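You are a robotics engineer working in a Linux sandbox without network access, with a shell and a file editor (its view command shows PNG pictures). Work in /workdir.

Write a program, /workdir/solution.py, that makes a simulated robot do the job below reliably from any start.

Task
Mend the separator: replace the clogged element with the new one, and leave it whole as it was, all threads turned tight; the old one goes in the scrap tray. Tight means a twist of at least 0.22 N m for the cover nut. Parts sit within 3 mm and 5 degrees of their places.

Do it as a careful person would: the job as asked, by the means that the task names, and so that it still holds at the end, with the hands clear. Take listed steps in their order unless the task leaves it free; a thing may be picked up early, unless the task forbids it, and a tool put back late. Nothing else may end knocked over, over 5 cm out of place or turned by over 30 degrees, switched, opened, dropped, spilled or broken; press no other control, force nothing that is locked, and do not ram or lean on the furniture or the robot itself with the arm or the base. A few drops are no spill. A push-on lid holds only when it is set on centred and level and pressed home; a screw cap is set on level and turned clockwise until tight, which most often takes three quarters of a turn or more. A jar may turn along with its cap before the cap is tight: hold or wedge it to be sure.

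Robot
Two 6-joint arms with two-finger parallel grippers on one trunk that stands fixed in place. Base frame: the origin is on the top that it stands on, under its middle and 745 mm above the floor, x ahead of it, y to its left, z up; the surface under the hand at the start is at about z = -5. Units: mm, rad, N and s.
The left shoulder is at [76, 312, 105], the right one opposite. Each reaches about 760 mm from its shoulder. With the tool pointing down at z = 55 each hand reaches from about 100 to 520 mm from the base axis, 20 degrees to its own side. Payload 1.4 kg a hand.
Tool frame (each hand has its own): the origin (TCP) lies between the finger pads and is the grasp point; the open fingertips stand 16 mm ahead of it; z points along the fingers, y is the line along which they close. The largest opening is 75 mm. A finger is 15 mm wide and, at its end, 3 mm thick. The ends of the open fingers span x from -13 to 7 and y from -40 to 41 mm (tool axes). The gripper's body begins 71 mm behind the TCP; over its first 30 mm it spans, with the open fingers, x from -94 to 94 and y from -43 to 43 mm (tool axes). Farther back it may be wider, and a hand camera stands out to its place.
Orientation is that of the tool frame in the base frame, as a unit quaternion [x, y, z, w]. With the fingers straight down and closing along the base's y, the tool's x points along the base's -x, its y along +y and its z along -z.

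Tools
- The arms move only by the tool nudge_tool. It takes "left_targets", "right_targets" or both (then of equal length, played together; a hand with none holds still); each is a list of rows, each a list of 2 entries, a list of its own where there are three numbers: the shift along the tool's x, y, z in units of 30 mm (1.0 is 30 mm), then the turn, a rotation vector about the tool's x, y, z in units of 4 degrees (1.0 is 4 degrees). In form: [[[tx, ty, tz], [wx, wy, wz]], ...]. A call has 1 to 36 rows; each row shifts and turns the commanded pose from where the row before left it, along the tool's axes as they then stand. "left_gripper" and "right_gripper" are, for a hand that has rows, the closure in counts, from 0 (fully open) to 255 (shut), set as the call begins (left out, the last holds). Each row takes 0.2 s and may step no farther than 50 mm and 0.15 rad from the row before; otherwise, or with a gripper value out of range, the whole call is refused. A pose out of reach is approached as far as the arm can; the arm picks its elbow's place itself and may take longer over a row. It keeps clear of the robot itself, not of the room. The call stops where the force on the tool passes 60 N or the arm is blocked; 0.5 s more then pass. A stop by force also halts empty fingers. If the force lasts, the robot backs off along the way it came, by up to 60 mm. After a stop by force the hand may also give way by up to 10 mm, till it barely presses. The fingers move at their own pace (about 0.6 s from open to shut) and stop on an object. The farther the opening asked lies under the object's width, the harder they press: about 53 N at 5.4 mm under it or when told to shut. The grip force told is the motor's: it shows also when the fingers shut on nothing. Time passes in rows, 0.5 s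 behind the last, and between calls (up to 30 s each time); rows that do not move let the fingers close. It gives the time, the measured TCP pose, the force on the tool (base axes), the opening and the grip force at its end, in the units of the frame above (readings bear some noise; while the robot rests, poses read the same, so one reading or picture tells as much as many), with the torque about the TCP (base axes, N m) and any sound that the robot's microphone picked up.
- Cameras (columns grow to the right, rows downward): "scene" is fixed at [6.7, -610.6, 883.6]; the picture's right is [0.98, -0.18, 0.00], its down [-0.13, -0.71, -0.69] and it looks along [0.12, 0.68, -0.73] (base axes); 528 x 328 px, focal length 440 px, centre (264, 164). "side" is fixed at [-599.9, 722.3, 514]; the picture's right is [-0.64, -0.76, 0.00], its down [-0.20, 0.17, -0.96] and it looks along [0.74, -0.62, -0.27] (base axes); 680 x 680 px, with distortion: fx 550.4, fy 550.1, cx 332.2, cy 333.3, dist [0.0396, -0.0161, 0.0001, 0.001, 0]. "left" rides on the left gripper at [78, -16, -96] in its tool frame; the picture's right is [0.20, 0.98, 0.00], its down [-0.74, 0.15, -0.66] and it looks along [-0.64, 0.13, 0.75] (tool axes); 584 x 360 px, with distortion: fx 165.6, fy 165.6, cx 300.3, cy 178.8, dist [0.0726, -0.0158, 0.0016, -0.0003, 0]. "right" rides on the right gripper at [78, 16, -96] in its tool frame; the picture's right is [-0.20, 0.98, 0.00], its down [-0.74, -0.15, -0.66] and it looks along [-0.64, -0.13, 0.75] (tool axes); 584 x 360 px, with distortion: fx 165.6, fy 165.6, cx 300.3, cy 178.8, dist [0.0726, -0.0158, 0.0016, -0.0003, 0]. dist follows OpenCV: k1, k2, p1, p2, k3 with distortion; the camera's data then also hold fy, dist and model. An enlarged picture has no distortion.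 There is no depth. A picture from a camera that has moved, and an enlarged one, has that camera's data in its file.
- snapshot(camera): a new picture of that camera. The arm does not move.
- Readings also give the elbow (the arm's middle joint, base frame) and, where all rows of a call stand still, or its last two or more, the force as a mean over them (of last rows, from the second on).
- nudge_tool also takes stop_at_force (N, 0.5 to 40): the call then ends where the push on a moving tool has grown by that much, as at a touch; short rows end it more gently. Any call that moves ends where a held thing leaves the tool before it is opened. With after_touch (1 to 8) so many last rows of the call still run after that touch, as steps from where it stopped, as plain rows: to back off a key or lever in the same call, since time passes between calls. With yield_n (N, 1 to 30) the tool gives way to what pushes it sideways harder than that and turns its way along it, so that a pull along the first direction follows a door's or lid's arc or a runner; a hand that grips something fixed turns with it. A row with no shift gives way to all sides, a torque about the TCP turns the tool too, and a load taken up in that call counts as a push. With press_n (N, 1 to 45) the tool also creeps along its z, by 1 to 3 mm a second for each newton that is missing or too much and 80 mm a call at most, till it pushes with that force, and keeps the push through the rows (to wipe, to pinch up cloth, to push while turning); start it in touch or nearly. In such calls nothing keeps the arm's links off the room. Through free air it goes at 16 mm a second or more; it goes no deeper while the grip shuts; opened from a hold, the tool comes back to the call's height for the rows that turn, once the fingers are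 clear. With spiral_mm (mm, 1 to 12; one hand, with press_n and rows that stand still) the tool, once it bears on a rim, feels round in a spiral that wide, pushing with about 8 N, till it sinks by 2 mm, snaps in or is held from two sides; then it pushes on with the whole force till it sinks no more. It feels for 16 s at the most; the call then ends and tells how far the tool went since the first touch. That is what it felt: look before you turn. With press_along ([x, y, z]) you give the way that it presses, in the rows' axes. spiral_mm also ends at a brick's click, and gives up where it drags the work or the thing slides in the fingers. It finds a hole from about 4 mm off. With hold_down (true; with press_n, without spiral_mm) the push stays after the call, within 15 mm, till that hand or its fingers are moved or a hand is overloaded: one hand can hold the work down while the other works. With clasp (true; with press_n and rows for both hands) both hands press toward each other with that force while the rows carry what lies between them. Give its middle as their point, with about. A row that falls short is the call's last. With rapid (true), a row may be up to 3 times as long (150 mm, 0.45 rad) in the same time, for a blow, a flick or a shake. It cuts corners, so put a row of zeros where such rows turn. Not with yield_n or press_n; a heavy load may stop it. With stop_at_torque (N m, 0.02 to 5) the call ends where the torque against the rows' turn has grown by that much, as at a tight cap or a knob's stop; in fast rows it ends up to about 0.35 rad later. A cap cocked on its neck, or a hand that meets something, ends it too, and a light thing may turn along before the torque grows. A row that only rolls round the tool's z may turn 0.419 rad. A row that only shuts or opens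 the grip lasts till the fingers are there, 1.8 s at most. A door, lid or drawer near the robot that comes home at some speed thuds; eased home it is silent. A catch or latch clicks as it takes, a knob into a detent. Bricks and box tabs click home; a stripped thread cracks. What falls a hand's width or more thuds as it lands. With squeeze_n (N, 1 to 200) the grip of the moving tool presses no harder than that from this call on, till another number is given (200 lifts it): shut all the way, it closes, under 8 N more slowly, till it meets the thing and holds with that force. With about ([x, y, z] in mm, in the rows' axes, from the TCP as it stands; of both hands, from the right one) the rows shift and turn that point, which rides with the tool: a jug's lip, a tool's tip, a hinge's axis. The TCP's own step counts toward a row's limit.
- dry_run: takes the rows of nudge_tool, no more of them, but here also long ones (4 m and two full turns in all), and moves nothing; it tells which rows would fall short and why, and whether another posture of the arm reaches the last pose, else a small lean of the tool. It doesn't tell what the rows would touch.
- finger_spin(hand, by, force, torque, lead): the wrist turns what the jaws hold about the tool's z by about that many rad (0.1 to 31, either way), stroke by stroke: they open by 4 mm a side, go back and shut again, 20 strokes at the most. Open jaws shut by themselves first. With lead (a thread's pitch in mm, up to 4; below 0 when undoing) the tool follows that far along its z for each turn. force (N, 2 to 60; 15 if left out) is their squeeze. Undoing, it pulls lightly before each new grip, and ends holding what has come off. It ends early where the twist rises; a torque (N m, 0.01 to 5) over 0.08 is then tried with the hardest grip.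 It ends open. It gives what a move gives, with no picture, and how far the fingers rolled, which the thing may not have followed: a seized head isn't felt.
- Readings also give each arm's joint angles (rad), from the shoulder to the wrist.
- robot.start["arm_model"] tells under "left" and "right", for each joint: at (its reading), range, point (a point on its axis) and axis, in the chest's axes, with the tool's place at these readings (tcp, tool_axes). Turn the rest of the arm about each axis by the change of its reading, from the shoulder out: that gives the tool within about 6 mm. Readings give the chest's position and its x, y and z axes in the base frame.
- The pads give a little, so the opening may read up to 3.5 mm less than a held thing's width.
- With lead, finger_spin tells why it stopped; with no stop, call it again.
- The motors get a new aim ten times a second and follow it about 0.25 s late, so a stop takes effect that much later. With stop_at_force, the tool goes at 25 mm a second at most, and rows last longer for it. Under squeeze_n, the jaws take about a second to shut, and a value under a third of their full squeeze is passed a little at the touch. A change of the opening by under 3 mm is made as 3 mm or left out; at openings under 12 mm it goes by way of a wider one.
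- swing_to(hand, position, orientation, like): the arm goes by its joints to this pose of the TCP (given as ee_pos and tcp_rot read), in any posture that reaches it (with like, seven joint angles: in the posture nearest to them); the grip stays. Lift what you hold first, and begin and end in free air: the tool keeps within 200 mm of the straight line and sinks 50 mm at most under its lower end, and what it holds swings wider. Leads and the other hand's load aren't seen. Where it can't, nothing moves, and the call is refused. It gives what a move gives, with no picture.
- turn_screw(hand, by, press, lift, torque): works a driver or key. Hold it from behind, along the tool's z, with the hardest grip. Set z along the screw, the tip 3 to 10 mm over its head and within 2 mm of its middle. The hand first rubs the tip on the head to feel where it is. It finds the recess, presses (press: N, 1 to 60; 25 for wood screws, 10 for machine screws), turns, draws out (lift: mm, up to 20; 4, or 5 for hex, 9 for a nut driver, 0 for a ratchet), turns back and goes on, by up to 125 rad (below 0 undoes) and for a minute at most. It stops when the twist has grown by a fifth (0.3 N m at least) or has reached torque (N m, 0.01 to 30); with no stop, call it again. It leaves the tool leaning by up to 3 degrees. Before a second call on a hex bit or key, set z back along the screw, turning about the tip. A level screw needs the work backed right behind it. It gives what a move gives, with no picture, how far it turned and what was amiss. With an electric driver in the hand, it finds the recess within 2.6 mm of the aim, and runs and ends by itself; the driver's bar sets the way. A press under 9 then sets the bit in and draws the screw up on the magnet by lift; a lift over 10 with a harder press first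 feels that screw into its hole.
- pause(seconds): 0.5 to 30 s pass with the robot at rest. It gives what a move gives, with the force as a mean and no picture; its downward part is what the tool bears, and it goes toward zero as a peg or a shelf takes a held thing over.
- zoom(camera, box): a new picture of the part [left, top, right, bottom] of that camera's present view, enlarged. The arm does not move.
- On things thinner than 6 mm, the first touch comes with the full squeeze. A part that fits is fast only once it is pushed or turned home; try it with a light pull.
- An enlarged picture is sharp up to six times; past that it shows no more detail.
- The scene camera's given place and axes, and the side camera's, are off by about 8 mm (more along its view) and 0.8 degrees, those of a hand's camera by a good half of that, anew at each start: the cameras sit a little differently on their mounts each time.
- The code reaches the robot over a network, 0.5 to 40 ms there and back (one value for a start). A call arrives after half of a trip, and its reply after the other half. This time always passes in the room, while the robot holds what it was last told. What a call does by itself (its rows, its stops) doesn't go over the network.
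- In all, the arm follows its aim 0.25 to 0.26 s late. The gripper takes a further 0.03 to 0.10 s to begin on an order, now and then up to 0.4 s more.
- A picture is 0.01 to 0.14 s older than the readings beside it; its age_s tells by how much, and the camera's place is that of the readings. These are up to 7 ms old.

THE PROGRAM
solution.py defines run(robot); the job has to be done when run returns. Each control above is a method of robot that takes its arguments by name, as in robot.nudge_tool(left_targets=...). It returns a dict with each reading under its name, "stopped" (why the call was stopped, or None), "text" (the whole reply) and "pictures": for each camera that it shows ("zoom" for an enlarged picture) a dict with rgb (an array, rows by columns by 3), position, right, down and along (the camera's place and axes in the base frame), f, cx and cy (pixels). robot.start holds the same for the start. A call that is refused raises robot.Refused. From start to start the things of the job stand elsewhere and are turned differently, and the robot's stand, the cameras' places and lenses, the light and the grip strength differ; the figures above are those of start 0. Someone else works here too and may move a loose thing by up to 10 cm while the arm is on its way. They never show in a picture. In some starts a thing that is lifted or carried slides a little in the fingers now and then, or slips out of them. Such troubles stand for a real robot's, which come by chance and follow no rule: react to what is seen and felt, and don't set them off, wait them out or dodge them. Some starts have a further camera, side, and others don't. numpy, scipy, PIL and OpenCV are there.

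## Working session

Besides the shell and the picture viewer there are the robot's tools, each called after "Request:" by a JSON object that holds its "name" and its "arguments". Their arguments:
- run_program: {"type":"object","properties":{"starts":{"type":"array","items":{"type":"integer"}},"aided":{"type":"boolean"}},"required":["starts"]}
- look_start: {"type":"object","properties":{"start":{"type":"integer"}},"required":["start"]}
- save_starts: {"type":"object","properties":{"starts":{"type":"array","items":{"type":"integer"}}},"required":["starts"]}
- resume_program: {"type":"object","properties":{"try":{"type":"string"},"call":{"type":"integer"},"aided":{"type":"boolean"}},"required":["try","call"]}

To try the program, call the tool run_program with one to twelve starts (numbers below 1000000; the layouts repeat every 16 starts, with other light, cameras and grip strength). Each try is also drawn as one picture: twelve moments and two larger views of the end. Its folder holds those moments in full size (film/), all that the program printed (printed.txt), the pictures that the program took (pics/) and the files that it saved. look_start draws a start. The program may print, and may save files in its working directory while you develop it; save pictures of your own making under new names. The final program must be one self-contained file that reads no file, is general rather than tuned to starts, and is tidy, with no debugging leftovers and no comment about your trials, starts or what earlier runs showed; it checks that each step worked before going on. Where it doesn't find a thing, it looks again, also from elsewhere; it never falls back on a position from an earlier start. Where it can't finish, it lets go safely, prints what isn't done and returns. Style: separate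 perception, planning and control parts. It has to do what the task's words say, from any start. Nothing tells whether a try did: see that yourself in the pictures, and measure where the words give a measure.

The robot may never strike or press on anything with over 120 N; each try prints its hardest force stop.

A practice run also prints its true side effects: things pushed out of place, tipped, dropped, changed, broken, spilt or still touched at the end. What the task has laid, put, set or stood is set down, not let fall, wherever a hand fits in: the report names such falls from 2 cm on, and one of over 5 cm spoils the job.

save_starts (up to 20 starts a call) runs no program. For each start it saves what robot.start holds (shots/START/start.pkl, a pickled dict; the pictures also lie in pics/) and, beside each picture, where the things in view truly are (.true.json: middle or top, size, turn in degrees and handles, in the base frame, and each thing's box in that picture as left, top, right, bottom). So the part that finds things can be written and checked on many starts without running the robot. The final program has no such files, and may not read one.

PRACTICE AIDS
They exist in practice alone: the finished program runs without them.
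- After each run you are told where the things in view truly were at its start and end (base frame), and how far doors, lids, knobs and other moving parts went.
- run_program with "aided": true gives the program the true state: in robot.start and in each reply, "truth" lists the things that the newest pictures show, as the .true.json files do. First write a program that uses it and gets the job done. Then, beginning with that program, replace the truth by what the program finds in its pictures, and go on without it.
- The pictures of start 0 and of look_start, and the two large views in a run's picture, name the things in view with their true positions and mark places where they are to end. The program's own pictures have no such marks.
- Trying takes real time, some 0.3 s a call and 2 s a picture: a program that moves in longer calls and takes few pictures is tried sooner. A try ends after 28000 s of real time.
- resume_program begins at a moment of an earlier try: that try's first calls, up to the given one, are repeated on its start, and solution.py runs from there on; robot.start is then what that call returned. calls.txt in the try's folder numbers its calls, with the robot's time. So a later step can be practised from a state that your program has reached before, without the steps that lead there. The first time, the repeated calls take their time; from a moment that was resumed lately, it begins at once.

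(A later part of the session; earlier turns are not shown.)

View /workdir/v/a.png

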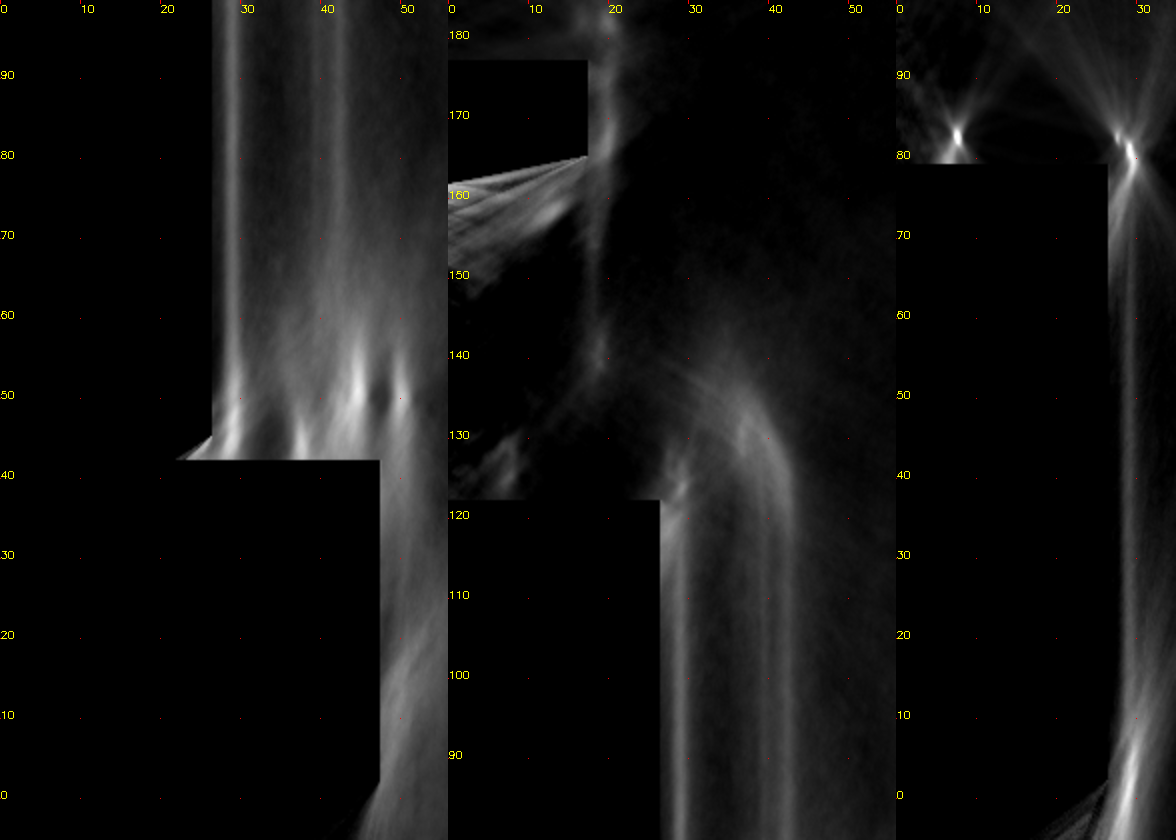

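```bash
cd /workdir && ls -la . parts dev data && wc -l parts/*.py
```

```text
.:
total 76
drwxr-xr-x 10 agent agent  4096 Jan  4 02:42 .
drwxr-xr-x 22 root  root   4096 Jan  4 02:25 ..
drwxr-xr-x  4 agent agent  4096 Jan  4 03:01 data
drwxr-xr-x  2 agent agent  4096 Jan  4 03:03 dev
drwxr-xr-x  2 agent agent  4096 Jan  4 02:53 parts
drwxr-xr-x  2 agent agent  4096 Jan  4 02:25 pics
drwxr-xr-x 15 agent agent  4096 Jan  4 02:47 runs
drwxr-xr-x 24 agent agent  4096 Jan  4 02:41 shots
-rw-r--r--  1 agent agent 29166 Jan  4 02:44 solution.py
drwxr-xr-x  3 agent agent  4096 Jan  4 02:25 start0
drwxr-xr-x  2 agent agent  4096 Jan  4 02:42 v

data:
total 215492
drwxr-xr-x  4 agent agent     4096 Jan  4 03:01 .
drwxr-xr-x 10 agent agent     4096 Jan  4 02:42 ..
drwxr-xr-x  2 agent agent     4096 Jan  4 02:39 c12
drwxr-xr-x  2 agent agent     4096 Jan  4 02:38 c4
-rw-r--r--  1 agent agent 31510776 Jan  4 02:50 d0.pkl
-rw-r--r--  1 agent agent 31510973 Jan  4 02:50 d12.pkl
-rw-r--r--  1 agent agent 31510502 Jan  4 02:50 d13.pkl
-rw-r--r--  1 agent agent 31510505 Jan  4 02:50 d14.pkl
-rw-r--r--  1 agent agent 31510718 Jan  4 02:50 d15.pkl
-rw-r--r--  1 agent agent 31510665 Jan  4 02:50 d2.pkl
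-rw-r--r--  1 agent agent 31510512 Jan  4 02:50 d9.pkl
-rw-r--r--  1 agent agent      224 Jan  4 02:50 e0.npy
-rw-r--r--  1 agent agent      224 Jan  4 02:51 e12.npy
-rw-r--r--  1 agent agent      224 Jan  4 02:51 e13.npy
-rw-r--r--  1 agent agent      224 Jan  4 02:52 e14.npy
-rw-r--r--  1 agent agent      224 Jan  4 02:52 e15.npy
-rw-r--r--  1 agent agent      224 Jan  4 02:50 e2.npy
-rw-r--r--  1 agent agent      224 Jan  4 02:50 e9.npy
-rw-r--r--  1 agent agent     2160 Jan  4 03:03 p0.pkl
-rw-r--r--  1 agent agent     2160 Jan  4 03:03 p12.pkl
-rw-r--r--  1 agent agent     2160 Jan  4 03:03 p13.pkl
-rw-r--r--  1 agent agent     2160 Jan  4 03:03 p14.pkl
-rw-r--r--  1 agent agent     2160 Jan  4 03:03 p15.pkl
-rw-r--r--  1 agent agent     2160 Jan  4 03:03 p2.pkl
-rw-r--r--  1 agent agent     2160 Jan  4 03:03 p9.pkl

dev:
total 100
drwxr-xr-x  2 agent agent 4096 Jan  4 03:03 .
drwxr-xr-x 10 agent agent 4096 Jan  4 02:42 ..
-rw-r--r--  1 agent agent 2036 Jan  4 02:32 arm0.py
-rw-r--r--  1 agent agent 4050 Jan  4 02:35 ba.py
-rw-r--r--  1 agent agent  148 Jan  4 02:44 dbg.py
-rw-r--r--  1 agent agent  485 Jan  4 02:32 e1.py
-rw-r--r--  1 agent agent 1618 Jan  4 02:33 e2.py
-rw-r--r--  1 agent agent 2841 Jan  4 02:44 e3.py
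-rw-r--r--  1 agent agent 2066 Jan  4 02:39 fitk.py
-rw-r--r--  1 agent agent  684 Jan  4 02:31 k0.py
-rw-r--r--  1 agent agent 3200 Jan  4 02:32 kin.py
-rw-r--r--  1 agent agent 1768 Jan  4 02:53 lib.py
-rw-r--r--  1 agent agent  794 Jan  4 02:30 mont.py
-rw-r--r--  1 agent agent  899 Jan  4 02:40 t1.py
-rw-r--r--  1 agent agent 1091 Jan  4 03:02 t10.py
-rw-r--r--  1 agent agent 2466 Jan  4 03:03 t11.py
-rw-r--r--  1 agent agent  505 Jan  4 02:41 t2.py
-rw-r--r--  1 agent agent  706 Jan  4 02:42 t3.py
-rw-r--r--  1 agent agent  533 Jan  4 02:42 t4.py
-rw-r--r--  1 agent agent  202 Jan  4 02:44 t5.py
-rw-r--r--  1 agent agent  532 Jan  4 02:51 t6.py
-rw-r--r--  1 agent agent   97 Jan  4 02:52 t7.py
-rw-r--r--  1 agent agent 1317 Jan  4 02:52 t8.py
-rw-r--r--  1 agent agent  828 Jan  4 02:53 t9.py
-rw-r--r--  1 agent agent  620 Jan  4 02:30 tile.py

parts:
total 64
drwxr-xr-x  2 agent agent 4096 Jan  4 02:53 .
drwxr-xr-x 10 agent agent 4096 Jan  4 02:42 ..
-rw-r--r--  1 agent agent 2784 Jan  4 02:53 10_geometry.py
-rw-r--r--  1 agent agent 4928 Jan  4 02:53 20_robot.py
-rw-r--r--  1 agent agent 7272 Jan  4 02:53 25_shapes.py
-rw-r--r--  1 agent agent 3540 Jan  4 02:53 30_view.py
-rw-r--r--  1 agent agent 5032 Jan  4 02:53 35_calib.py
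-rw-r--r--  1 agent agent 6374 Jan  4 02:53 40_fit.py
-rw-r--r--  1 agent agent 6295 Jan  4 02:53 60_plan.py
-rw-r--r--  1 agent agent 4954 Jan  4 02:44 70_arm.py
  111 parts/10_geometry.py
  119 parts/20_robot.py
  131 parts/25_shapes.py
   70 parts/30_view.py
   94 parts/35_calib.py
  107 parts/40_fit.py
  122 parts/60_plan.py
  102 parts/70_arm.py
  856 total
```

```bash
cd /workdir && cat parts/10_geometry.py parts/20_robot.py parts/25_shapes.py
```

```text
"""Replace the clogged element of the fuel separator.

One arm does the job. It first calibrates itself from its hand camera, finds
the parts by fitting their outlines to pictures, and then takes the separator
apart and builds it up again, looking at the result of every step.

Units: mm, rad, N. Poses are 4 x 4 matrices in the base frame.
"""
import itertools
from dataclasses import dataclass, field

import cv2
import numpy as np
from scipy.ndimage import map_coordinates
from scipy.spatial import ConvexHull
from scipy.spatial.transform import Rotation


class Trouble(Exception):
    """A step did not work out."""


# =============================================================================
# Geometry
# =============================================================================

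UP = np.array([0.0, 0.0, 1.0])


def length(v):
    return np.linalg.norm(v, axis=-1)


def unit(v):
    v = np.asarray(v, float)
    return v / np.maximum(length(v), 1e-12)[..., None]


def wrap(angle, period=2 * np.pi):
    return (angle + period / 2) % period - period / 2


def bearing(v):
    return np.arctan2(v[1], v[0])


def around(angle):
    """Level unit vectors at the given bearings."""
    return np.stack([np.cos(angle), np.sin(angle), np.zeros_like(angle)], axis=-1)


def rot(vector):
    return cv2.Rodrigues(np.asarray(vector, float))[0]


def rotvec(frame):
    return Rotation.from_matrix(frame[:3, :3]).as_rotvec()


def pose(position=(0, 0, 0), rotation=np.eye(3)):
    out = np.eye(4)
    out[:3, :3], out[:3, 3] = rotation, position
    return out


def small_pose(six):
    return pose(six[:3], rot(six[3:6]))


def inv(frame):
    return pose(-frame[:3, :3].T @ frame[:3, 3], frame[:3, :3].T)


def apply(frame, points):
    return np.asarray(points, float) @ frame[:3, :3].T + frame[:3, 3]


def raised(frame, height):
    return pose(height * UP) @ frame


def swivel(centre, angle):
    """A turn about the vertical through `centre`."""
    turn = rot(angle * UP)
    return pose(centre - turn @ centre, turn)


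def blend(a, b, t):
    return pose(a[:3, 3] + t * (b[:3, 3] - a[:3, 3]), a[:3, :3] @ rot(t * rotvec(inv(a) @ b)))


def apart(a, b):
    """Distance and angle between two poses."""
    step = inv(a) @ b
    return length(step[:3, 3]), np.arccos(np.clip((np.trace(step) - 2) / 2, -1, 1))


def tilt_of(frame):
    return np.arccos(np.clip(frame[2, 2], -1, 1))


def prism(radius, low, high, centre=(0, 0, 0)):
    """Corners of an upright prism that encloses a cylinder."""
    ring = radius / np.cos(np.pi / 12) * around(np.arange(12) * np.pi / 6) + centre
    return np.vstack([ring + z * UP for z in np.linspace(low, high, 2 + int((high - low) // 35))])


def box(xs, ys, zs):
    return np.array(list(itertools.product(xs, ys, zs)), float)


# =============================================================================
# The robot's build
# =============================================================================

SIDE = {"left": 1.0, "right": -1.0}
FULL_OPENING = 75.0
TOOL_DOWN = np.diag([-1.0, 1.0, -1.0])

# An arm at zero joint angles: upper arm upright, forearm ahead, fingers down.
JOINT_POINTS = np.array([[0, 0, 0], [20, 0, 0], [20, 0, 264], [265, 0, 324], [265, 0, 250], [265, 0, 250.0]])
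JOINT_AXES = np.array([[0, 0, 1], [0, 1, 0], [0, 1, 0], [0, 1, 0], [-1, 0, 0], [0, 0, -1.0]])
JOINT_LOW = np.array([-2.58, -1.535, -1.535, -3.106, -1.535, -2.059])
JOINT_HIGH = np.array([2.58, 2.059, 1.483, -0.035, 1.535, 2.059])
HOME_TCP = pose([221.0, 0, 83.7], TOOL_DOWN)
LINK_MASSES = [(1, 1.4, [20, 0, 132]), (2, 1.0, [140, 0, 315]), (3, 0.45, [300, 0, 262]),
               (4, 0.4, [265, 0, 245]), (5, 0.7, [262, 0, 175])]
SAG_PER_NM = np.radians([0, 0.055, 0.1, 0.33, 1.6, 0])


def arm_base(hand):
    return np.array([60.0, 300.0 * SIDE[hand], 105.0])


def tool_pose(position, heading, lean, roll=0.0):
    """Fingers down, then leaned by `lean` so that they point toward `heading`."""
    return pose(position, rot(heading * UP) @ rot([0, -lean, 0]) @ TOOL_DOWN @ rot(roll * UP))


def link_frames(hand, q):
    frame, frames = pose(arm_base(hand)), []
    for point, axis, angle in zip(JOINT_POINTS, JOINT_AXES, q):
        turn = rot(axis * angle)
        frame = frame @ pose(point - turn @ point, turn)
        frames.append(frame)
    return frames


def forward(hand, q):
    return link_frames(hand, q)[-1] @ HOME_TCP


def inverse(hand, tool):
    """Joint angles for a tool pose (elbow up), or None if it is too far away."""
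    wrist = apply(tool, apply(inv(HOME_TCP), JOINT_POINTS[5])) - arm_base(hand)
    yaw = bearing(wrist)
    axes = rot(-yaw * UP) @ tool[:3, :3]
    bend = np.arcsin(np.clip(-axes[1, 2], -1, 1))
    pitch = np.arctan2(-axes[0, 2], -axes[2, 2])
    rest = rot([bend, 0, 0]) @ rot([0, -pitch, 0]) @ axes
    roll = np.arctan2(rest[0, 1], rest[1, 1])
    offset, upper, fore, drop = length(np.diff(JOINT_POINTS[:5], axis=0))
    out = length(wrist[:2]) + drop * np.sin(pitch) - offset
    high = wrist[2] + drop * np.cos(pitch)
    cosine = (out ** 2 + high ** 2 - upper ** 2 - fore ** 2) / (2 * upper * fore)
    if abs(cosine) > 1:
        return None
    knee = np.arccos(cosine)
    shoulder = np.arctan2(out, high) - np.arctan2(fore * np.sin(knee), upper + fore * cosine)
    elbow = knee - np.arctan2(*(JOINT_POINTS[3] - JOINT_POINTS[2])[::2])
    return np.array([yaw, shoulder, elbow, pitch - shoulder - elbow, bend, roll])


def sag(hand, q):
    """How far the joints bend under the arm's weight, unseen by the motors."""
    frames = link_frames(hand, q)
    pivots = np.array([apply(f, p) for f, p in zip(frames, JOINT_POINTS)])
    axes = np.array([f[:3, :3] @ a for f, a in zip(frames, JOINT_AXES)])
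    torque = np.zeros(6)
    for link, mass, centre in LINK_MASSES:
        lever = apply(frames[link], centre) - pivots
        moment = lever[:, 0] * axes[:, 1] - lever[:, 1] * axes[:, 0]
        torque[:link + 1] += 0.00981 * mass * moment[:link + 1]
    return SAG_PER_NM * torque


def read_pose(reply, hand):
    return pose(reply[hand + "_ee_pos"], Rotation.from_quat(reply[hand + "_tcp_rot"]).as_matrix())


def camera_pose(picture):
    axes = np.column_stack([picture["right"], picture["down"], picture["along"]])
    return pose(picture["position"], Rotation.from_matrix(axes).as_matrix())


class Kinematics:
    """Links what the motors read to where the hand and its camera truly are."""

    def __init__(self, hand, start):
        self.hand = hand
        self.given_mount = inv(read_pose(start, hand)) @ camera_pose(start["pictures"][hand])
        self.errors = np.zeros(12)      # six joint offsets, then the camera mount's error

    @property
    def mount(self):
        return self.given_mount @ small_pose(self.errors[6:])

    def true_pose(self, read):
        q = inverse(self.hand, read)
        return forward(self.hand, q + self.errors[:6] + sag(self.hand, q))

    def motor_angles(self, tool):
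        q = inverse(self.hand, tool)
        return None if q is None else q - self.errors[:6] - sag(self.hand, q - self.errors[:6])

    def reading_at(self, picture):
        return camera_pose(picture) @ inv(self.given_mount)


def hand_hulls(opening):
    """Corner points of the gripper's convex pieces, in the tool frame."""
    hulls = [box((-92, 6), (-45, 45), (-52, -82)), box((-75, -13), (-31, 31), (-82, -150))]
    finger = np.array([[7.5, 0, 16], [7.5, 3.5, 16], [-5, 0, 16], [-5, 3.5, 16], [8, 0, -53], [8, 23, -53],
                       [-56, 0, -53], [-56, 23, -53]])
    carriage = box((-95, 8), (-1, 25), (-40, -62))
    for side in (1, -1):
        hulls += [(piece + [0, opening / 2, 0]) * [1, side, 1] for piece in (finger, carriage)]
    return hulls


# =============================================================================
# The things of the job. Each has its own frame: origin under its middle, z up.
# =============================================================================

def crease(points, tangents, first, second, outline_only=False):
    """Edge samples: place, direction and the normals of the two faces that meet there."""
    columns = np.broadcast_arrays(points, unit(tangents), unit(first), unit(second))
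    return np.column_stack([*columns, np.full(len(points), outline_only)])


def rim(radius, z, facing, count=48, side=1):
    """A circle where a level face (looking up: +1, down: -1) meets a wall (outer: +1, inner: -1)."""
    out = around((np.arange(count) + 0.5) * 2 * np.pi / count)
    return crease(radius * out + z * UP, np.cross(UP, out), side * out if side else facing * UP,
                  facing * UP if facing else side * out)


def border(corners, count, normal=UP):
    """The sides of a flat polygon."""
    shares = np.linspace(0.1, 0.9, count)[:, None]
    corners = np.asarray(corners, float)
    return np.vstack([crease(a + shares * (b - a), b - a, normal, normal)
                      for a, b in zip(corners, np.roll(corners, 1, axis=0))])


def rectangle(x, y, z):
    return np.array([[x, y, z], [-x, y, z], [-x, -y, z], [x, -y, z]], float)


def wall(radius, low, high, count):
    """Samples of a turned surface: radius, height, and the normal's outward and upward parts."""
    return np.array([[radius, z, 1.0, 0.0] for z in np.linspace(low, high, count)])


@dataclass
class Shape:
    name: str
    edges: np.ndarray
    hulls: list
    turned: np.ndarray = field(default_factory=lambda: np.zeros((0, 4)))
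    cores: tuple = ()           # opaque cylinders (radius, low, high), which hide what lies behind them
    colour: str = ""            # what the spots look like
    spots: tuple = ()
    symmetry: float = 0.0       # the turn about z after which it looks the same; 0 if it is round
    radius: float = 0.0
    height: float = 0.0

    def outline(self, eyes, thin=1):
        """Points, directions and visibility of the outline, for each eye (in the shape's frame)."""
        edges, (r, z, outward, upward) = self.edges[::thin], self.turned[::thin].T
        sight = unit(eyes[:, None] - edges[:, :3])
        first, second = (sight * edges[:, 6:9]).sum(axis=2) > 0, (sight * edges[:, 9:12]).sum(axis=2) > 0
        seen = [np.where(edges[:, 12] > 0, first ^ second, first | second)]
        points, tangents = [np.broadcast_to(edges[:, :3], sight.shape)], [np.broadcast_to(edges[:, 3:6], sight.shape)]
        cosine = (outward * r - upward * (eyes[:, 2:] - z)) / (outward * length(eyes[:, :2])[:, None] + 1e-9)
        for side in (1, -1):
            out = around(bearing(eyes.T)[:, None] + side * np.arccos(np.clip(cosine, -1, 1)))
            points.append(r[:, None] * out + z[:, None] * UP)
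            tangents.append(outward[:, None] * UP - upward[:, None] * out)
            seen.append(np.abs(cosine) < 0.95)
        points, tangents, seen = (np.concatenate(pieces, axis=1) for pieces in (points, tangents, seen))
        return points, tangents, seen & ~self.hides(eyes[:, None], points, -0.8)

    def hides(self, eye, points, grown):
        """Whether the sight lines from the eye to the points cross a core."""
        way = eye - points
        a, b = (way[..., :2] ** 2).sum(axis=-1) + 1e-9, (way[..., :2] * points[..., :2]).sum(axis=-1)
        hidden = np.zeros(a.shape, bool)
        for radius, low, high in self.cores:
            square = b ** 2 - a * ((points[..., :2] ** 2).sum(axis=-1) - (radius + grown) ** 2)
            root = np.sqrt(np.maximum(square, 0))
            levels = [(z - points[..., 2]) / (way[..., 2] + 1e-9) for z in (low - grown, high + grown)]
            enters = np.maximum(np.maximum((-b - root) / a, np.minimum(*levels)), 0)
            hidden |= enters < np.minimum(np.minimum((-b + root) / a, np.maximum(*levels)), 1)
        return hidden


def element_shape(name, colour):
    edges = [rim(29.0, 81.3, 1), rim(7.7, 82.0, 1, 24, side=0), rim(29.0, 0.7, -1), rim(7.7, 0.0, -1, 24, side=0),
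             rim(29.0, 78.0, 0)]
    return Shape(name, np.vstack(edges), [prism(29, 0, 82)], wall(29.0, 8, 74, 14), cores=((29, 0, 82),),
                 colour=colour, spots=((0, 0, 8), (0, 0, 20), (0, 0, 32)), radius=29.0, height=82.0)


def cover_shape():
    bend = np.radians(np.linspace(8, 68, 8))
    dome = np.column_stack([18 + 24 * np.cos(bend), 76 + 22 * np.sin(bend), np.cos(bend), np.sin(bend)])
    turned = np.vstack([wall(42.0, 6, 74, 14), dome, wall(18.0, 100, 110, 5)])
    return Shape("filter cover", np.vstack([rim(42.0, 0.0, -1), rim(18.0, 112.0, 1, 32)]),
                 [prism(42, 0, 94), prism(18, 94, 112)], turned, radius=42.0, height=112.0)


def nut_shape():
    low, high, edges = 8.0, 24.0, [rim(12.5, 0.0, -1, 36)]
    for lobe in np.arange(6) * np.pi / 3:
        out = around(lobe + np.radians([-10, -3.5, 3.5, 10]))
        inward = around(lobe + np.radians(30 + np.array([-27, -9, 9, 27])))
        scallop = 24.5 * around(lobe + np.pi / 6) - 7.3 * inward
        for (z, facing), (points, normal) in itertools.product(((low, -1), (high, 1)), ((20 * out, out), (scallop, inward))):
            edges.append(crease(points + z * UP, np.cross(UP, normal), normal, facing * UP))
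        for angle, before, after in np.radians([(-15, -30, -11.5), (-7.5, -11.5, -4), (0, -4, 4), (7.5, 4, 11.5), (15, 11.5, 30)]):
            points = 20 * around(lobe + angle) + np.linspace(low + 2, high - 2, 4)[:, None] * UP
            edges.append(crease(points, UP, around(lobe + before), around(lobe + after), outline_only=True))
    return Shape("cover nut", np.vstack(edges), [prism(12.5, 0, low), prism(20, low, high)], wall(12.5, 1, 6.5, 6),
                 cores=((12.5, 0, low), (18.5, low, high)), colour="dark", spots=((0, 0, 12), (0, 0, 18)),
                 symmetry=np.pi / 3, radius=20.0, height=high)


def base_shape():
    edges = [border(rectangle(75, 64, 6), 12), rim(50.0, 55.0, 1, 64), rim(44.0, 55.0, 1, 48, side=0)]
    hulls = [box((-75, 75), (-64, 64), (0, 12)), prism(54, 0, 55), box((-92, 92), (-12, 12), (0, 40)), prism(8, 0, 172)]
    return Shape("separator", np.vstack(edges), hulls, wall(50.0, 12, 50, 6), cores=((50, 0, 55),), colour="yellow",
                 spots=(*rectangle(63, 53, 9), (80, 0, 24), (-80, 0, 24)), symmetry=np.pi, radius=50.0, height=172.0)


def tray_shape():
    return Shape("scrap tray", border(rectangle(90, 70, 35), 14), [box((-90, 90), (-70, 70), (0, 35))], colour="red",
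                 spots=(*rectangle(72, 52, 32), (0, 0, 32)), symmetry=np.pi, radius=70.0, height=35.0)


def leaflet_shape():
    face = np.array([[-210, -96, 1], [210, -96, 1], [210, 45, 264], [-210, 45, 264.0]])
    hull = np.vstack([face + [0, -3, 2], face + [0, 8, 2], rectangle(210, 97, 0)])
    return Shape("leaflet", border(face, 14, np.array([0, -0.88, 0.47])), [hull], symmetry=2 * np.pi,
                 radius=210.0, height=265.0)


NEW, OLD = element_shape("new element", "yellow"), element_shape("clogged element", "dark")
COVER, NUT, BASE, TRAY, LEAFLET = cover_shape(), nut_shape(), base_shape(), tray_shape(), leaflet_shape()
```

```bash
cd /workdir && cat parts/30_view.py parts/35_calib.py parts/40_fit.py
```

```text
# =============================================================================
# Perception: pictures and self-calibration
# =============================================================================

class View:
    """An undistorted picture of the hand camera, with where it was taken from."""

    def __init__(self, picture, kinematics, opening):
        self.rgb = np.ascontiguousarray(picture["rgb"], np.uint8)
        self.f = float(picture["f"])
        self.centre = np.array([picture["cx"], picture["cy"]]) - 0.5
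        self.size = np.array(self.rgb.shape[1::-1])
        self.opening = opening
        self.reading = kinematics.reading_at(picture)
        self.edge_maps = {}
        self.locate(kinematics)

    def locate(self, kinematics):
        self.tool = kinematics.true_pose(self.reading)
        self.camera = self.tool @ kinematics.mount
        self.eye = self.camera[:3, 3]
        self.covered = self.hand_mask()

    def project(self, points, clear_up_to=0.0):
        """Pixels of points, and whether they show. Points nearer than `clear_up_to` are in front of the gripper."""
        local = (points - self.eye) @ self.camera[:3, :3]
        pixels = self.centre + self.f * local[..., :2] / np.maximum(local[..., 2:], 1.0)
        inside = (local[..., 2] > 20) & ((pixels > 2) & (pixels < self.size - 3)).all(axis=-1)
        return pixels, inside & ((local[..., 2] < clear_up_to) | ~self.at(self.covered, pixels))

    def rays(self, pixels):
        """Directions, in the camera's axes, in which these pixels look."""
        flat = (np.asarray(pixels, float) - self.centre) / self.f
        return unit(np.column_stack([flat, np.ones(len(flat))]))

    def hand_mask(self, margin=0.025):
        """The pixels that the gripper covers, or comes within `margin` (rad) of."""
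        mask = np.zeros(self.rgb.shape[:2], np.uint8)
        for hull in hand_hulls(self.opening):
            local = apply(inv(self.camera) @ self.tool, hull)
            corners = cv2.convexHull(np.int32(self.centre + self.f * local[:, :2] / np.maximum(local[:, 2:], 10.0)))
            cv2.fillConvexPoly(mask, corners, 1)
            cv2.polylines(mask, [corners], True, 1, int(2 * margin * self.f))
        return mask > 0

    def at(self, image, pixels):
        index = np.clip(np.rint(pixels), 0, self.size - 1).astype(int)
        return image[index[..., 1], index[..., 0]]

    def tones(self, blur):
        """The picture on a logarithmic scale, so that contrast counts alike in light and shade."""
        light = cv2.GaussianBlur(self.rgb.astype(np.float32), (0, 0), blur)
        return np.log(light + 0.5 * light.mean() + 5)

    def edge_map(self, blur):
        """Per pixel a complex number: twice the edge normal's angle, and a strength that levels off at 1."""
        if blur not in self.edge_maps:
            down, right = np.gradient(self.tones(blur), axis=(0, 1))
            slope = (right + 1j * down) * np.hypot(blur, 0.8)
            self.edge_maps[blur] = np.complex64((slope ** 2).sum(axis=2) / ((np.abs(slope) ** 2).sum(axis=2) + 0.04 ** 2))
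        return self.edge_maps[blur]

    def looks(self, colour, pixels):
        """From 0 to 1, how much the pixels are of that colour."""
        red, green, blue = np.moveaxis(self.at(self.rgb, pixels) + 4.0, -1, 0)
        measure = {"red": (red / green - 1.25) / 0.4, "yellow": (green / blue - 1.3) / 0.4,
                   "dark": (0.85 - green / np.percentile(self.rgb[::8, ::8, 1], 75)) / 0.25}[colour]
        return np.clip(measure, 0, 1)


def features_of(view):
    """Rays, their angular precision and descriptors of the picture's corners, the gripper's left out."""
    sift = cv2.SIFT_create(nfeatures=1200, contrastThreshold=0.012, enable_precise_upscale=True)
    keys, descriptors = sift.detectAndCompute(cv2.cvtColor(view.rgb, cv2.COLOR_RGB2GRAY), None)
    if len(keys) < 2:
        return np.zeros((0, 3)), np.zeros(0), np.zeros((0, 128), np.float32)
    rays = view.rays([key.pt for key in keys])
    blur = 0.35 * np.maximum(1.0, np.array([key.size for key in keys]) / 3) / view.f
    free = ~view.at(view.hand_mask(0.1), np.array([key.pt for key in keys]))
    return rays[free], blur[free], np.sqrt(descriptors / descriptors.sum(axis=1, keepdims=True))[free]


def match_features(first, second):
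    """Indices of the features that two pictures have in common."""
    if min(len(first[0]), len(second[0])) < 20:
        return [], []
    likeness = first[2] @ second[2].T
    rows, partner = np.arange(len(likeness)), likeness.argmax(axis=1)
    best, mutual = likeness[rows, partner], likeness.argmax(axis=0)[partner] == rows
    likeness[rows, partner] = 0
    rows = rows[mutual & (1 - best < 0.65 * (1 - likeness.max(axis=1)))]
    if len(rows) < 15:
        return [], []
    a, b = first[0][rows], second[0][partner[rows]]
    _, agree = cv2.findEssentialMat(a[:, :2] / a[:, 2:], b[:, :2] / b[:, 2:], np.eye(3),
                                    cv2.USAC_MAGSAC, 0.999, 0.008)
    if agree is None or np.count_nonzero(agree) < 12:
        return [], []
    rows = rows[agree.ravel() > 0]
    return rows, partner[rows]


class Calibration:
    """Finds the joint offsets and the camera mount under which the rays of matched features meet."""

    SPREAD = np.r_[np.radians([0.01, 0.5, 0.7, 3, 3, 3]), 4, 4, 12, np.radians([0.3, 0.3, 0.3])]
    POSE_NOISE = np.r_[0.2, 0.2, 0.2, np.radians([0.06, 0.06, 0.06])]

    def __init__(self, kinematics):
        self.kinematics = kinematics
        self.views, self.features, self.pairs = [], [], []

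    def add(self, view):
        new = features_of(view)
        for index, old in enumerate(self.features):
            a, b = match_features(old, new)
            if len(a):
                self.pairs.append((index, len(self.views), old[0][a], new[0][b], np.hypot(old[1][a], new[1][b])))
        self.views.append(view)
        self.features.append(new)

    def cameras(self, errors):
        self.kinematics.errors = errors
        return [self.kinematics.true_pose(view.reading) @ self.kinematics.mount for view in self.views]

    @staticmethod
    def misses(first, second, rays_a, rays_b):
        """The angle by which each pair of rays misses meeting."""
        a, b = rays_a @ first[:3, :3].T, rays_b @ second[:3, :3].T
        base = unit(second[:3, 3] - first[:3, 3])
        across_a, across_b = np.cross(base, a), np.cross(base, b)
        return (across_a * b).sum(axis=1) / np.sqrt(0.5 * (across_a ** 2 + across_b ** 2).sum(axis=1) + 1e-3)

    def solve(self):
        """Updates the kinematics; returns the uncertainty of the tool's position and the share of good matches."""
        count = len(self.views)
        spread = np.r_[self.SPREAD, np.tile(self.POSE_NOISE, count)]
        unknowns = np.r_[self.kinematics.errors, np.zeros(6 * count)]
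        nudges = [small_pose(step) for step in 1e-5 * np.eye(6)]
        for slack in (30, 20, 12, 8, 5, 3, 2, 1.5, 1.5, 1.5, 1.5, 1.5):
            moved = [self.cameras(unknowns[:12] + step) for step in 1e-5 * np.eye(12)]
            cameras, chain = self.cameras(unknowns[:12]), np.zeros((count, 6, len(unknowns)))
            for i, camera in enumerate(cameras):
                steps = [inv(camera) @ others[i] for others in moved]
                chain[i, :, :12] = np.array([np.r_[step[:3, 3], rotvec(step)] for step in steps]).T / 1e-5
                chain[i, :, 12 + 6 * i:18 + 6 * i] = np.eye(6)
                cameras[i] = camera @ small_pose(unknowns[12 + 6 * i:18 + 6 * i])
            normal, pull, good = np.diag(spread ** -2.0), unknowns / spread ** 2, [False]
            for i, j, rays_a, rays_b, blur in self.pairs:
                miss = self.misses(cameras[i], cameras[j], rays_a, rays_b)
                varied = [self.misses(cameras[i] @ nudge, cameras[j], rays_a, rays_b) for nudge in nudges]
                varied += [self.misses(cameras[i], cameras[j] @ nudge, rays_a, rays_b) for nudge in nudges]
                slope, both = (np.array(varied) - miss) / 1e-5, np.vstack([chain[i], chain[j]])
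                weight = 1 / (blur ** 2 + (miss / slack) ** 2)
                normal += both.T @ ((slope * weight) @ slope.T) @ both
                pull += both.T @ (slope @ (weight * miss))
                good += list(np.abs(miss) < 2.5 * blur)
            unknowns = unknowns - np.linalg.solve(normal, pull)
        self.kinematics.errors = unknowns[:12]
        for view in self.views:
            view.locate(self.kinematics)
        return np.sqrt(np.trace(np.linalg.inv(normal)[6:9, 6:9])), np.mean(good)


# =============================================================================
# Perception: finding a shape's pose from its outline
# =============================================================================

def trace(shape, places, view, others=(), thin=1):
    """The outline of a shape at each of `places`: points, pixels, normals in the picture, visibility."""
    turns, shifts = places[:, :3, :3], places[:, :3, 3]
    points, tangents, seen = shape.outline(np.einsum("cji,cj->ci", turns, view.eye - shifts), thin)
    points = points @ turns.transpose(0, 2, 1) + shifts[:, None]
    pixels, shown = view.project(points)
    along = unit(view.project(points + 0.1 * tangents @ turns.transpose(0, 2, 1))[0] - pixels)
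    for other, place in others:
        seen = seen & ~other.hides(apply(inv(place), view.eye), apply(inv(place), points), 0.5)
    return points, pixels, along[..., ::-1] * [1, -1], seen & shown


def agreement(shape, places, views, slack, others=(), thin=1):
    """From 0 to 1, how well the pictures show the shape within `slack` (mm) of each place."""
    edge, edge_count, tint, tint_count = np.zeros((4, len(places)))
    for view in views:
        distance = np.median(length(places[:, :3, 3] + shape.height / 2 * UP - view.eye))
        blur = 2 ** np.clip(np.round(np.log2(0.6 * slack * view.f / distance)), 0, 4)
        _, pixels, normals, seen = trace(shape, places, view, others, thin)
        match = (view.at(view.edge_map(blur), pixels) * (normals[..., 0] - 1j * normals[..., 1]) ** 2).real
        edge, edge_count = edge + (match * seen).sum(axis=1), edge_count + seen.sum(axis=1)
        if shape.colour:
            spots = np.array(shape.spots) @ places[:, :3, :3].transpose(0, 2, 1) + places[:, None, :3, 3]
            pixels, shown = view.project(spots)
            tint, tint_count = tint + (view.looks(shape.colour, pixels) * shown).sum(axis=1), tint_count + shown.sum(axis=1)
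    score = edge / (edge_count + 12 / thin)
    return score * (0.4 + 0.6 * (tint + 0.3) / (tint_count + 0.5)) if shape.colour else score


def edges_near(view, pixels, normals, reach):
    """For each outline pixel the offset along its normal to the likeliest edge, and that edge's strength."""
    steps = np.arange(-int(reach) - 2, int(reach) + 3)
    lanes = np.array([-2, 0, 2])[:, None, None, None] * (normals[:, None, ::-1] * [1, -1])
    grid = np.float32(pixels[:, None] + steps[:, None] * normals[:, None] + lanes)
    image = cv2.GaussianBlur(view.rgb.astype(np.float32), (0, 0), 0.8)
    profile = np.mean([cv2.remap(image, lane, None, cv2.INTER_LINEAR, borderMode=cv2.BORDER_REPLICATE) for lane in grid], axis=0)
    slope = length(np.gradient(profile, axis=1)) / (profile.mean(axis=(1, 2))[:, None] + 0.5 * image.mean() + 5)
    before, middle, after = slope[:, :-2], slope[:, 1:-1], slope[:, 2:]
    strength = np.where((middle > before) & (middle >= after), middle ** 2 / (middle ** 2 + 0.04 ** 2), 0)
    offsets = steps[1:-1] + 0.5 * (after - before) / np.maximum(2 * middle - before - after, 1e-9)
    best = (np.sqrt(strength * middle) * np.exp(-0.5 * (steps[1:-1] / (0.6 * reach)) ** 2)).argmax(axis=1)
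    rows = np.arange(len(pixels))
    return np.clip(offsets[rows, best], -reach - 2, reach + 2), strength[rows, best]


def outline_equations(shape, place, view, reach, others=()):
    """Normal equations for the small move, in the shape's frame, that lays its outline on the picture's edges."""
    points, pixels, normals, seen = (a[0] for a in trace(shape, place[None], view, others))
    if seen.sum() < 6:
        return np.zeros((6, 6)), np.zeros(6)
    points, pixels, normals = points[seen], pixels[seen], normals[seen]
    scale = view.f / np.median((points - view.eye) @ view.camera[:3, 2])
    offsets, strength = edges_near(view, pixels, normals, max(reach * scale, 2.0))
    local = apply(inv(place), points)
    moved = np.array([view.project(apply(place @ small_pose(step), local))[0] for step in 1e-4 * np.eye(6)])
    slope = ((moved - pixels) * normals).sum(axis=2) / 1e-4
    noise = np.hypot(0.7, 0.25 * reach * scale)
    weight = strength * noise ** 2 / (noise ** 2 + 0.5 * offsets ** 2) ** 2
    return (slope * weight) @ slope.T, slope @ (weight * offsets)


def fit(shape, guess, views, doubt, reach=3.0, others=()):
    """Refines a pose. `doubt` is the spread of the guess: three shifts and three turns in the shape's frame."""
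    change = np.zeros(6)
    for step in np.r_[np.geomspace(reach, 1.0, 5), 1.0, 1.0]:
        normal, pull = np.diag(np.power(doubt, -2.0)), -change / np.square(doubt)
        for view in views:
            more_normal, more_pull = outline_equations(shape, guess @ small_pose(change), view, step, others)
            normal, pull = normal + more_normal, pull + more_pull
        change = change + np.linalg.solve(normal, pull)
    return guess @ small_pose(change)


def spread_over(place, radius, step, turns=(0.0,)):
    """Copies of a pose, shifted over a level disc and turned about the vertical."""
    ticks = step * np.arange(-int(radius / step), int(radius / step) + 1)
    shifts = box(ticks, ticks, (0,))
    shifts = shifts[length(shifts) <= radius + step / 2]
    places = np.repeat([swivel(place[:3, 3], turn) @ place for turn in turns], len(shifts), axis=0)
    places[:, :3, 3] += np.tile(shifts, (len(turns), 1))
    return places


def search(shape, about, radius, views, period, others=()):
    """The pose that agrees best with the pictures, within `radius` of `about` and at any turn up to `period`."""
    step = min(0.2 * shape.radius, 24.0, max(radius / 3, 1.0))
    count = max(1, int(np.ceil(period * length(np.vstack(shape.hulls) @ about[:2, :3].T).max() / step / 1.2)))
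    turn = period / count
    places = spread_over(about, radius, step, turn * np.arange(count))

    def best(places, keep, thin):
        chunks = np.array_split(places, 1 + len(places) // 3000)
        scores = np.concatenate([agreement(shape, chunk, views, step, others, thin) for chunk in chunks])
        return places[np.argsort(-scores)[:keep]]

    places = best(best(places, 400, 5), 12, 1)
    while step > 1.2:
        step, turn = step / 2, turn / 2
        finer = [spread_over(place, 1.2 * step, step, np.unique([-turn, 0, turn])) for place in places]
        places = best(np.unique(np.vstack(finer).round(6), axis=0), 8, 1)
    return places[0]
```

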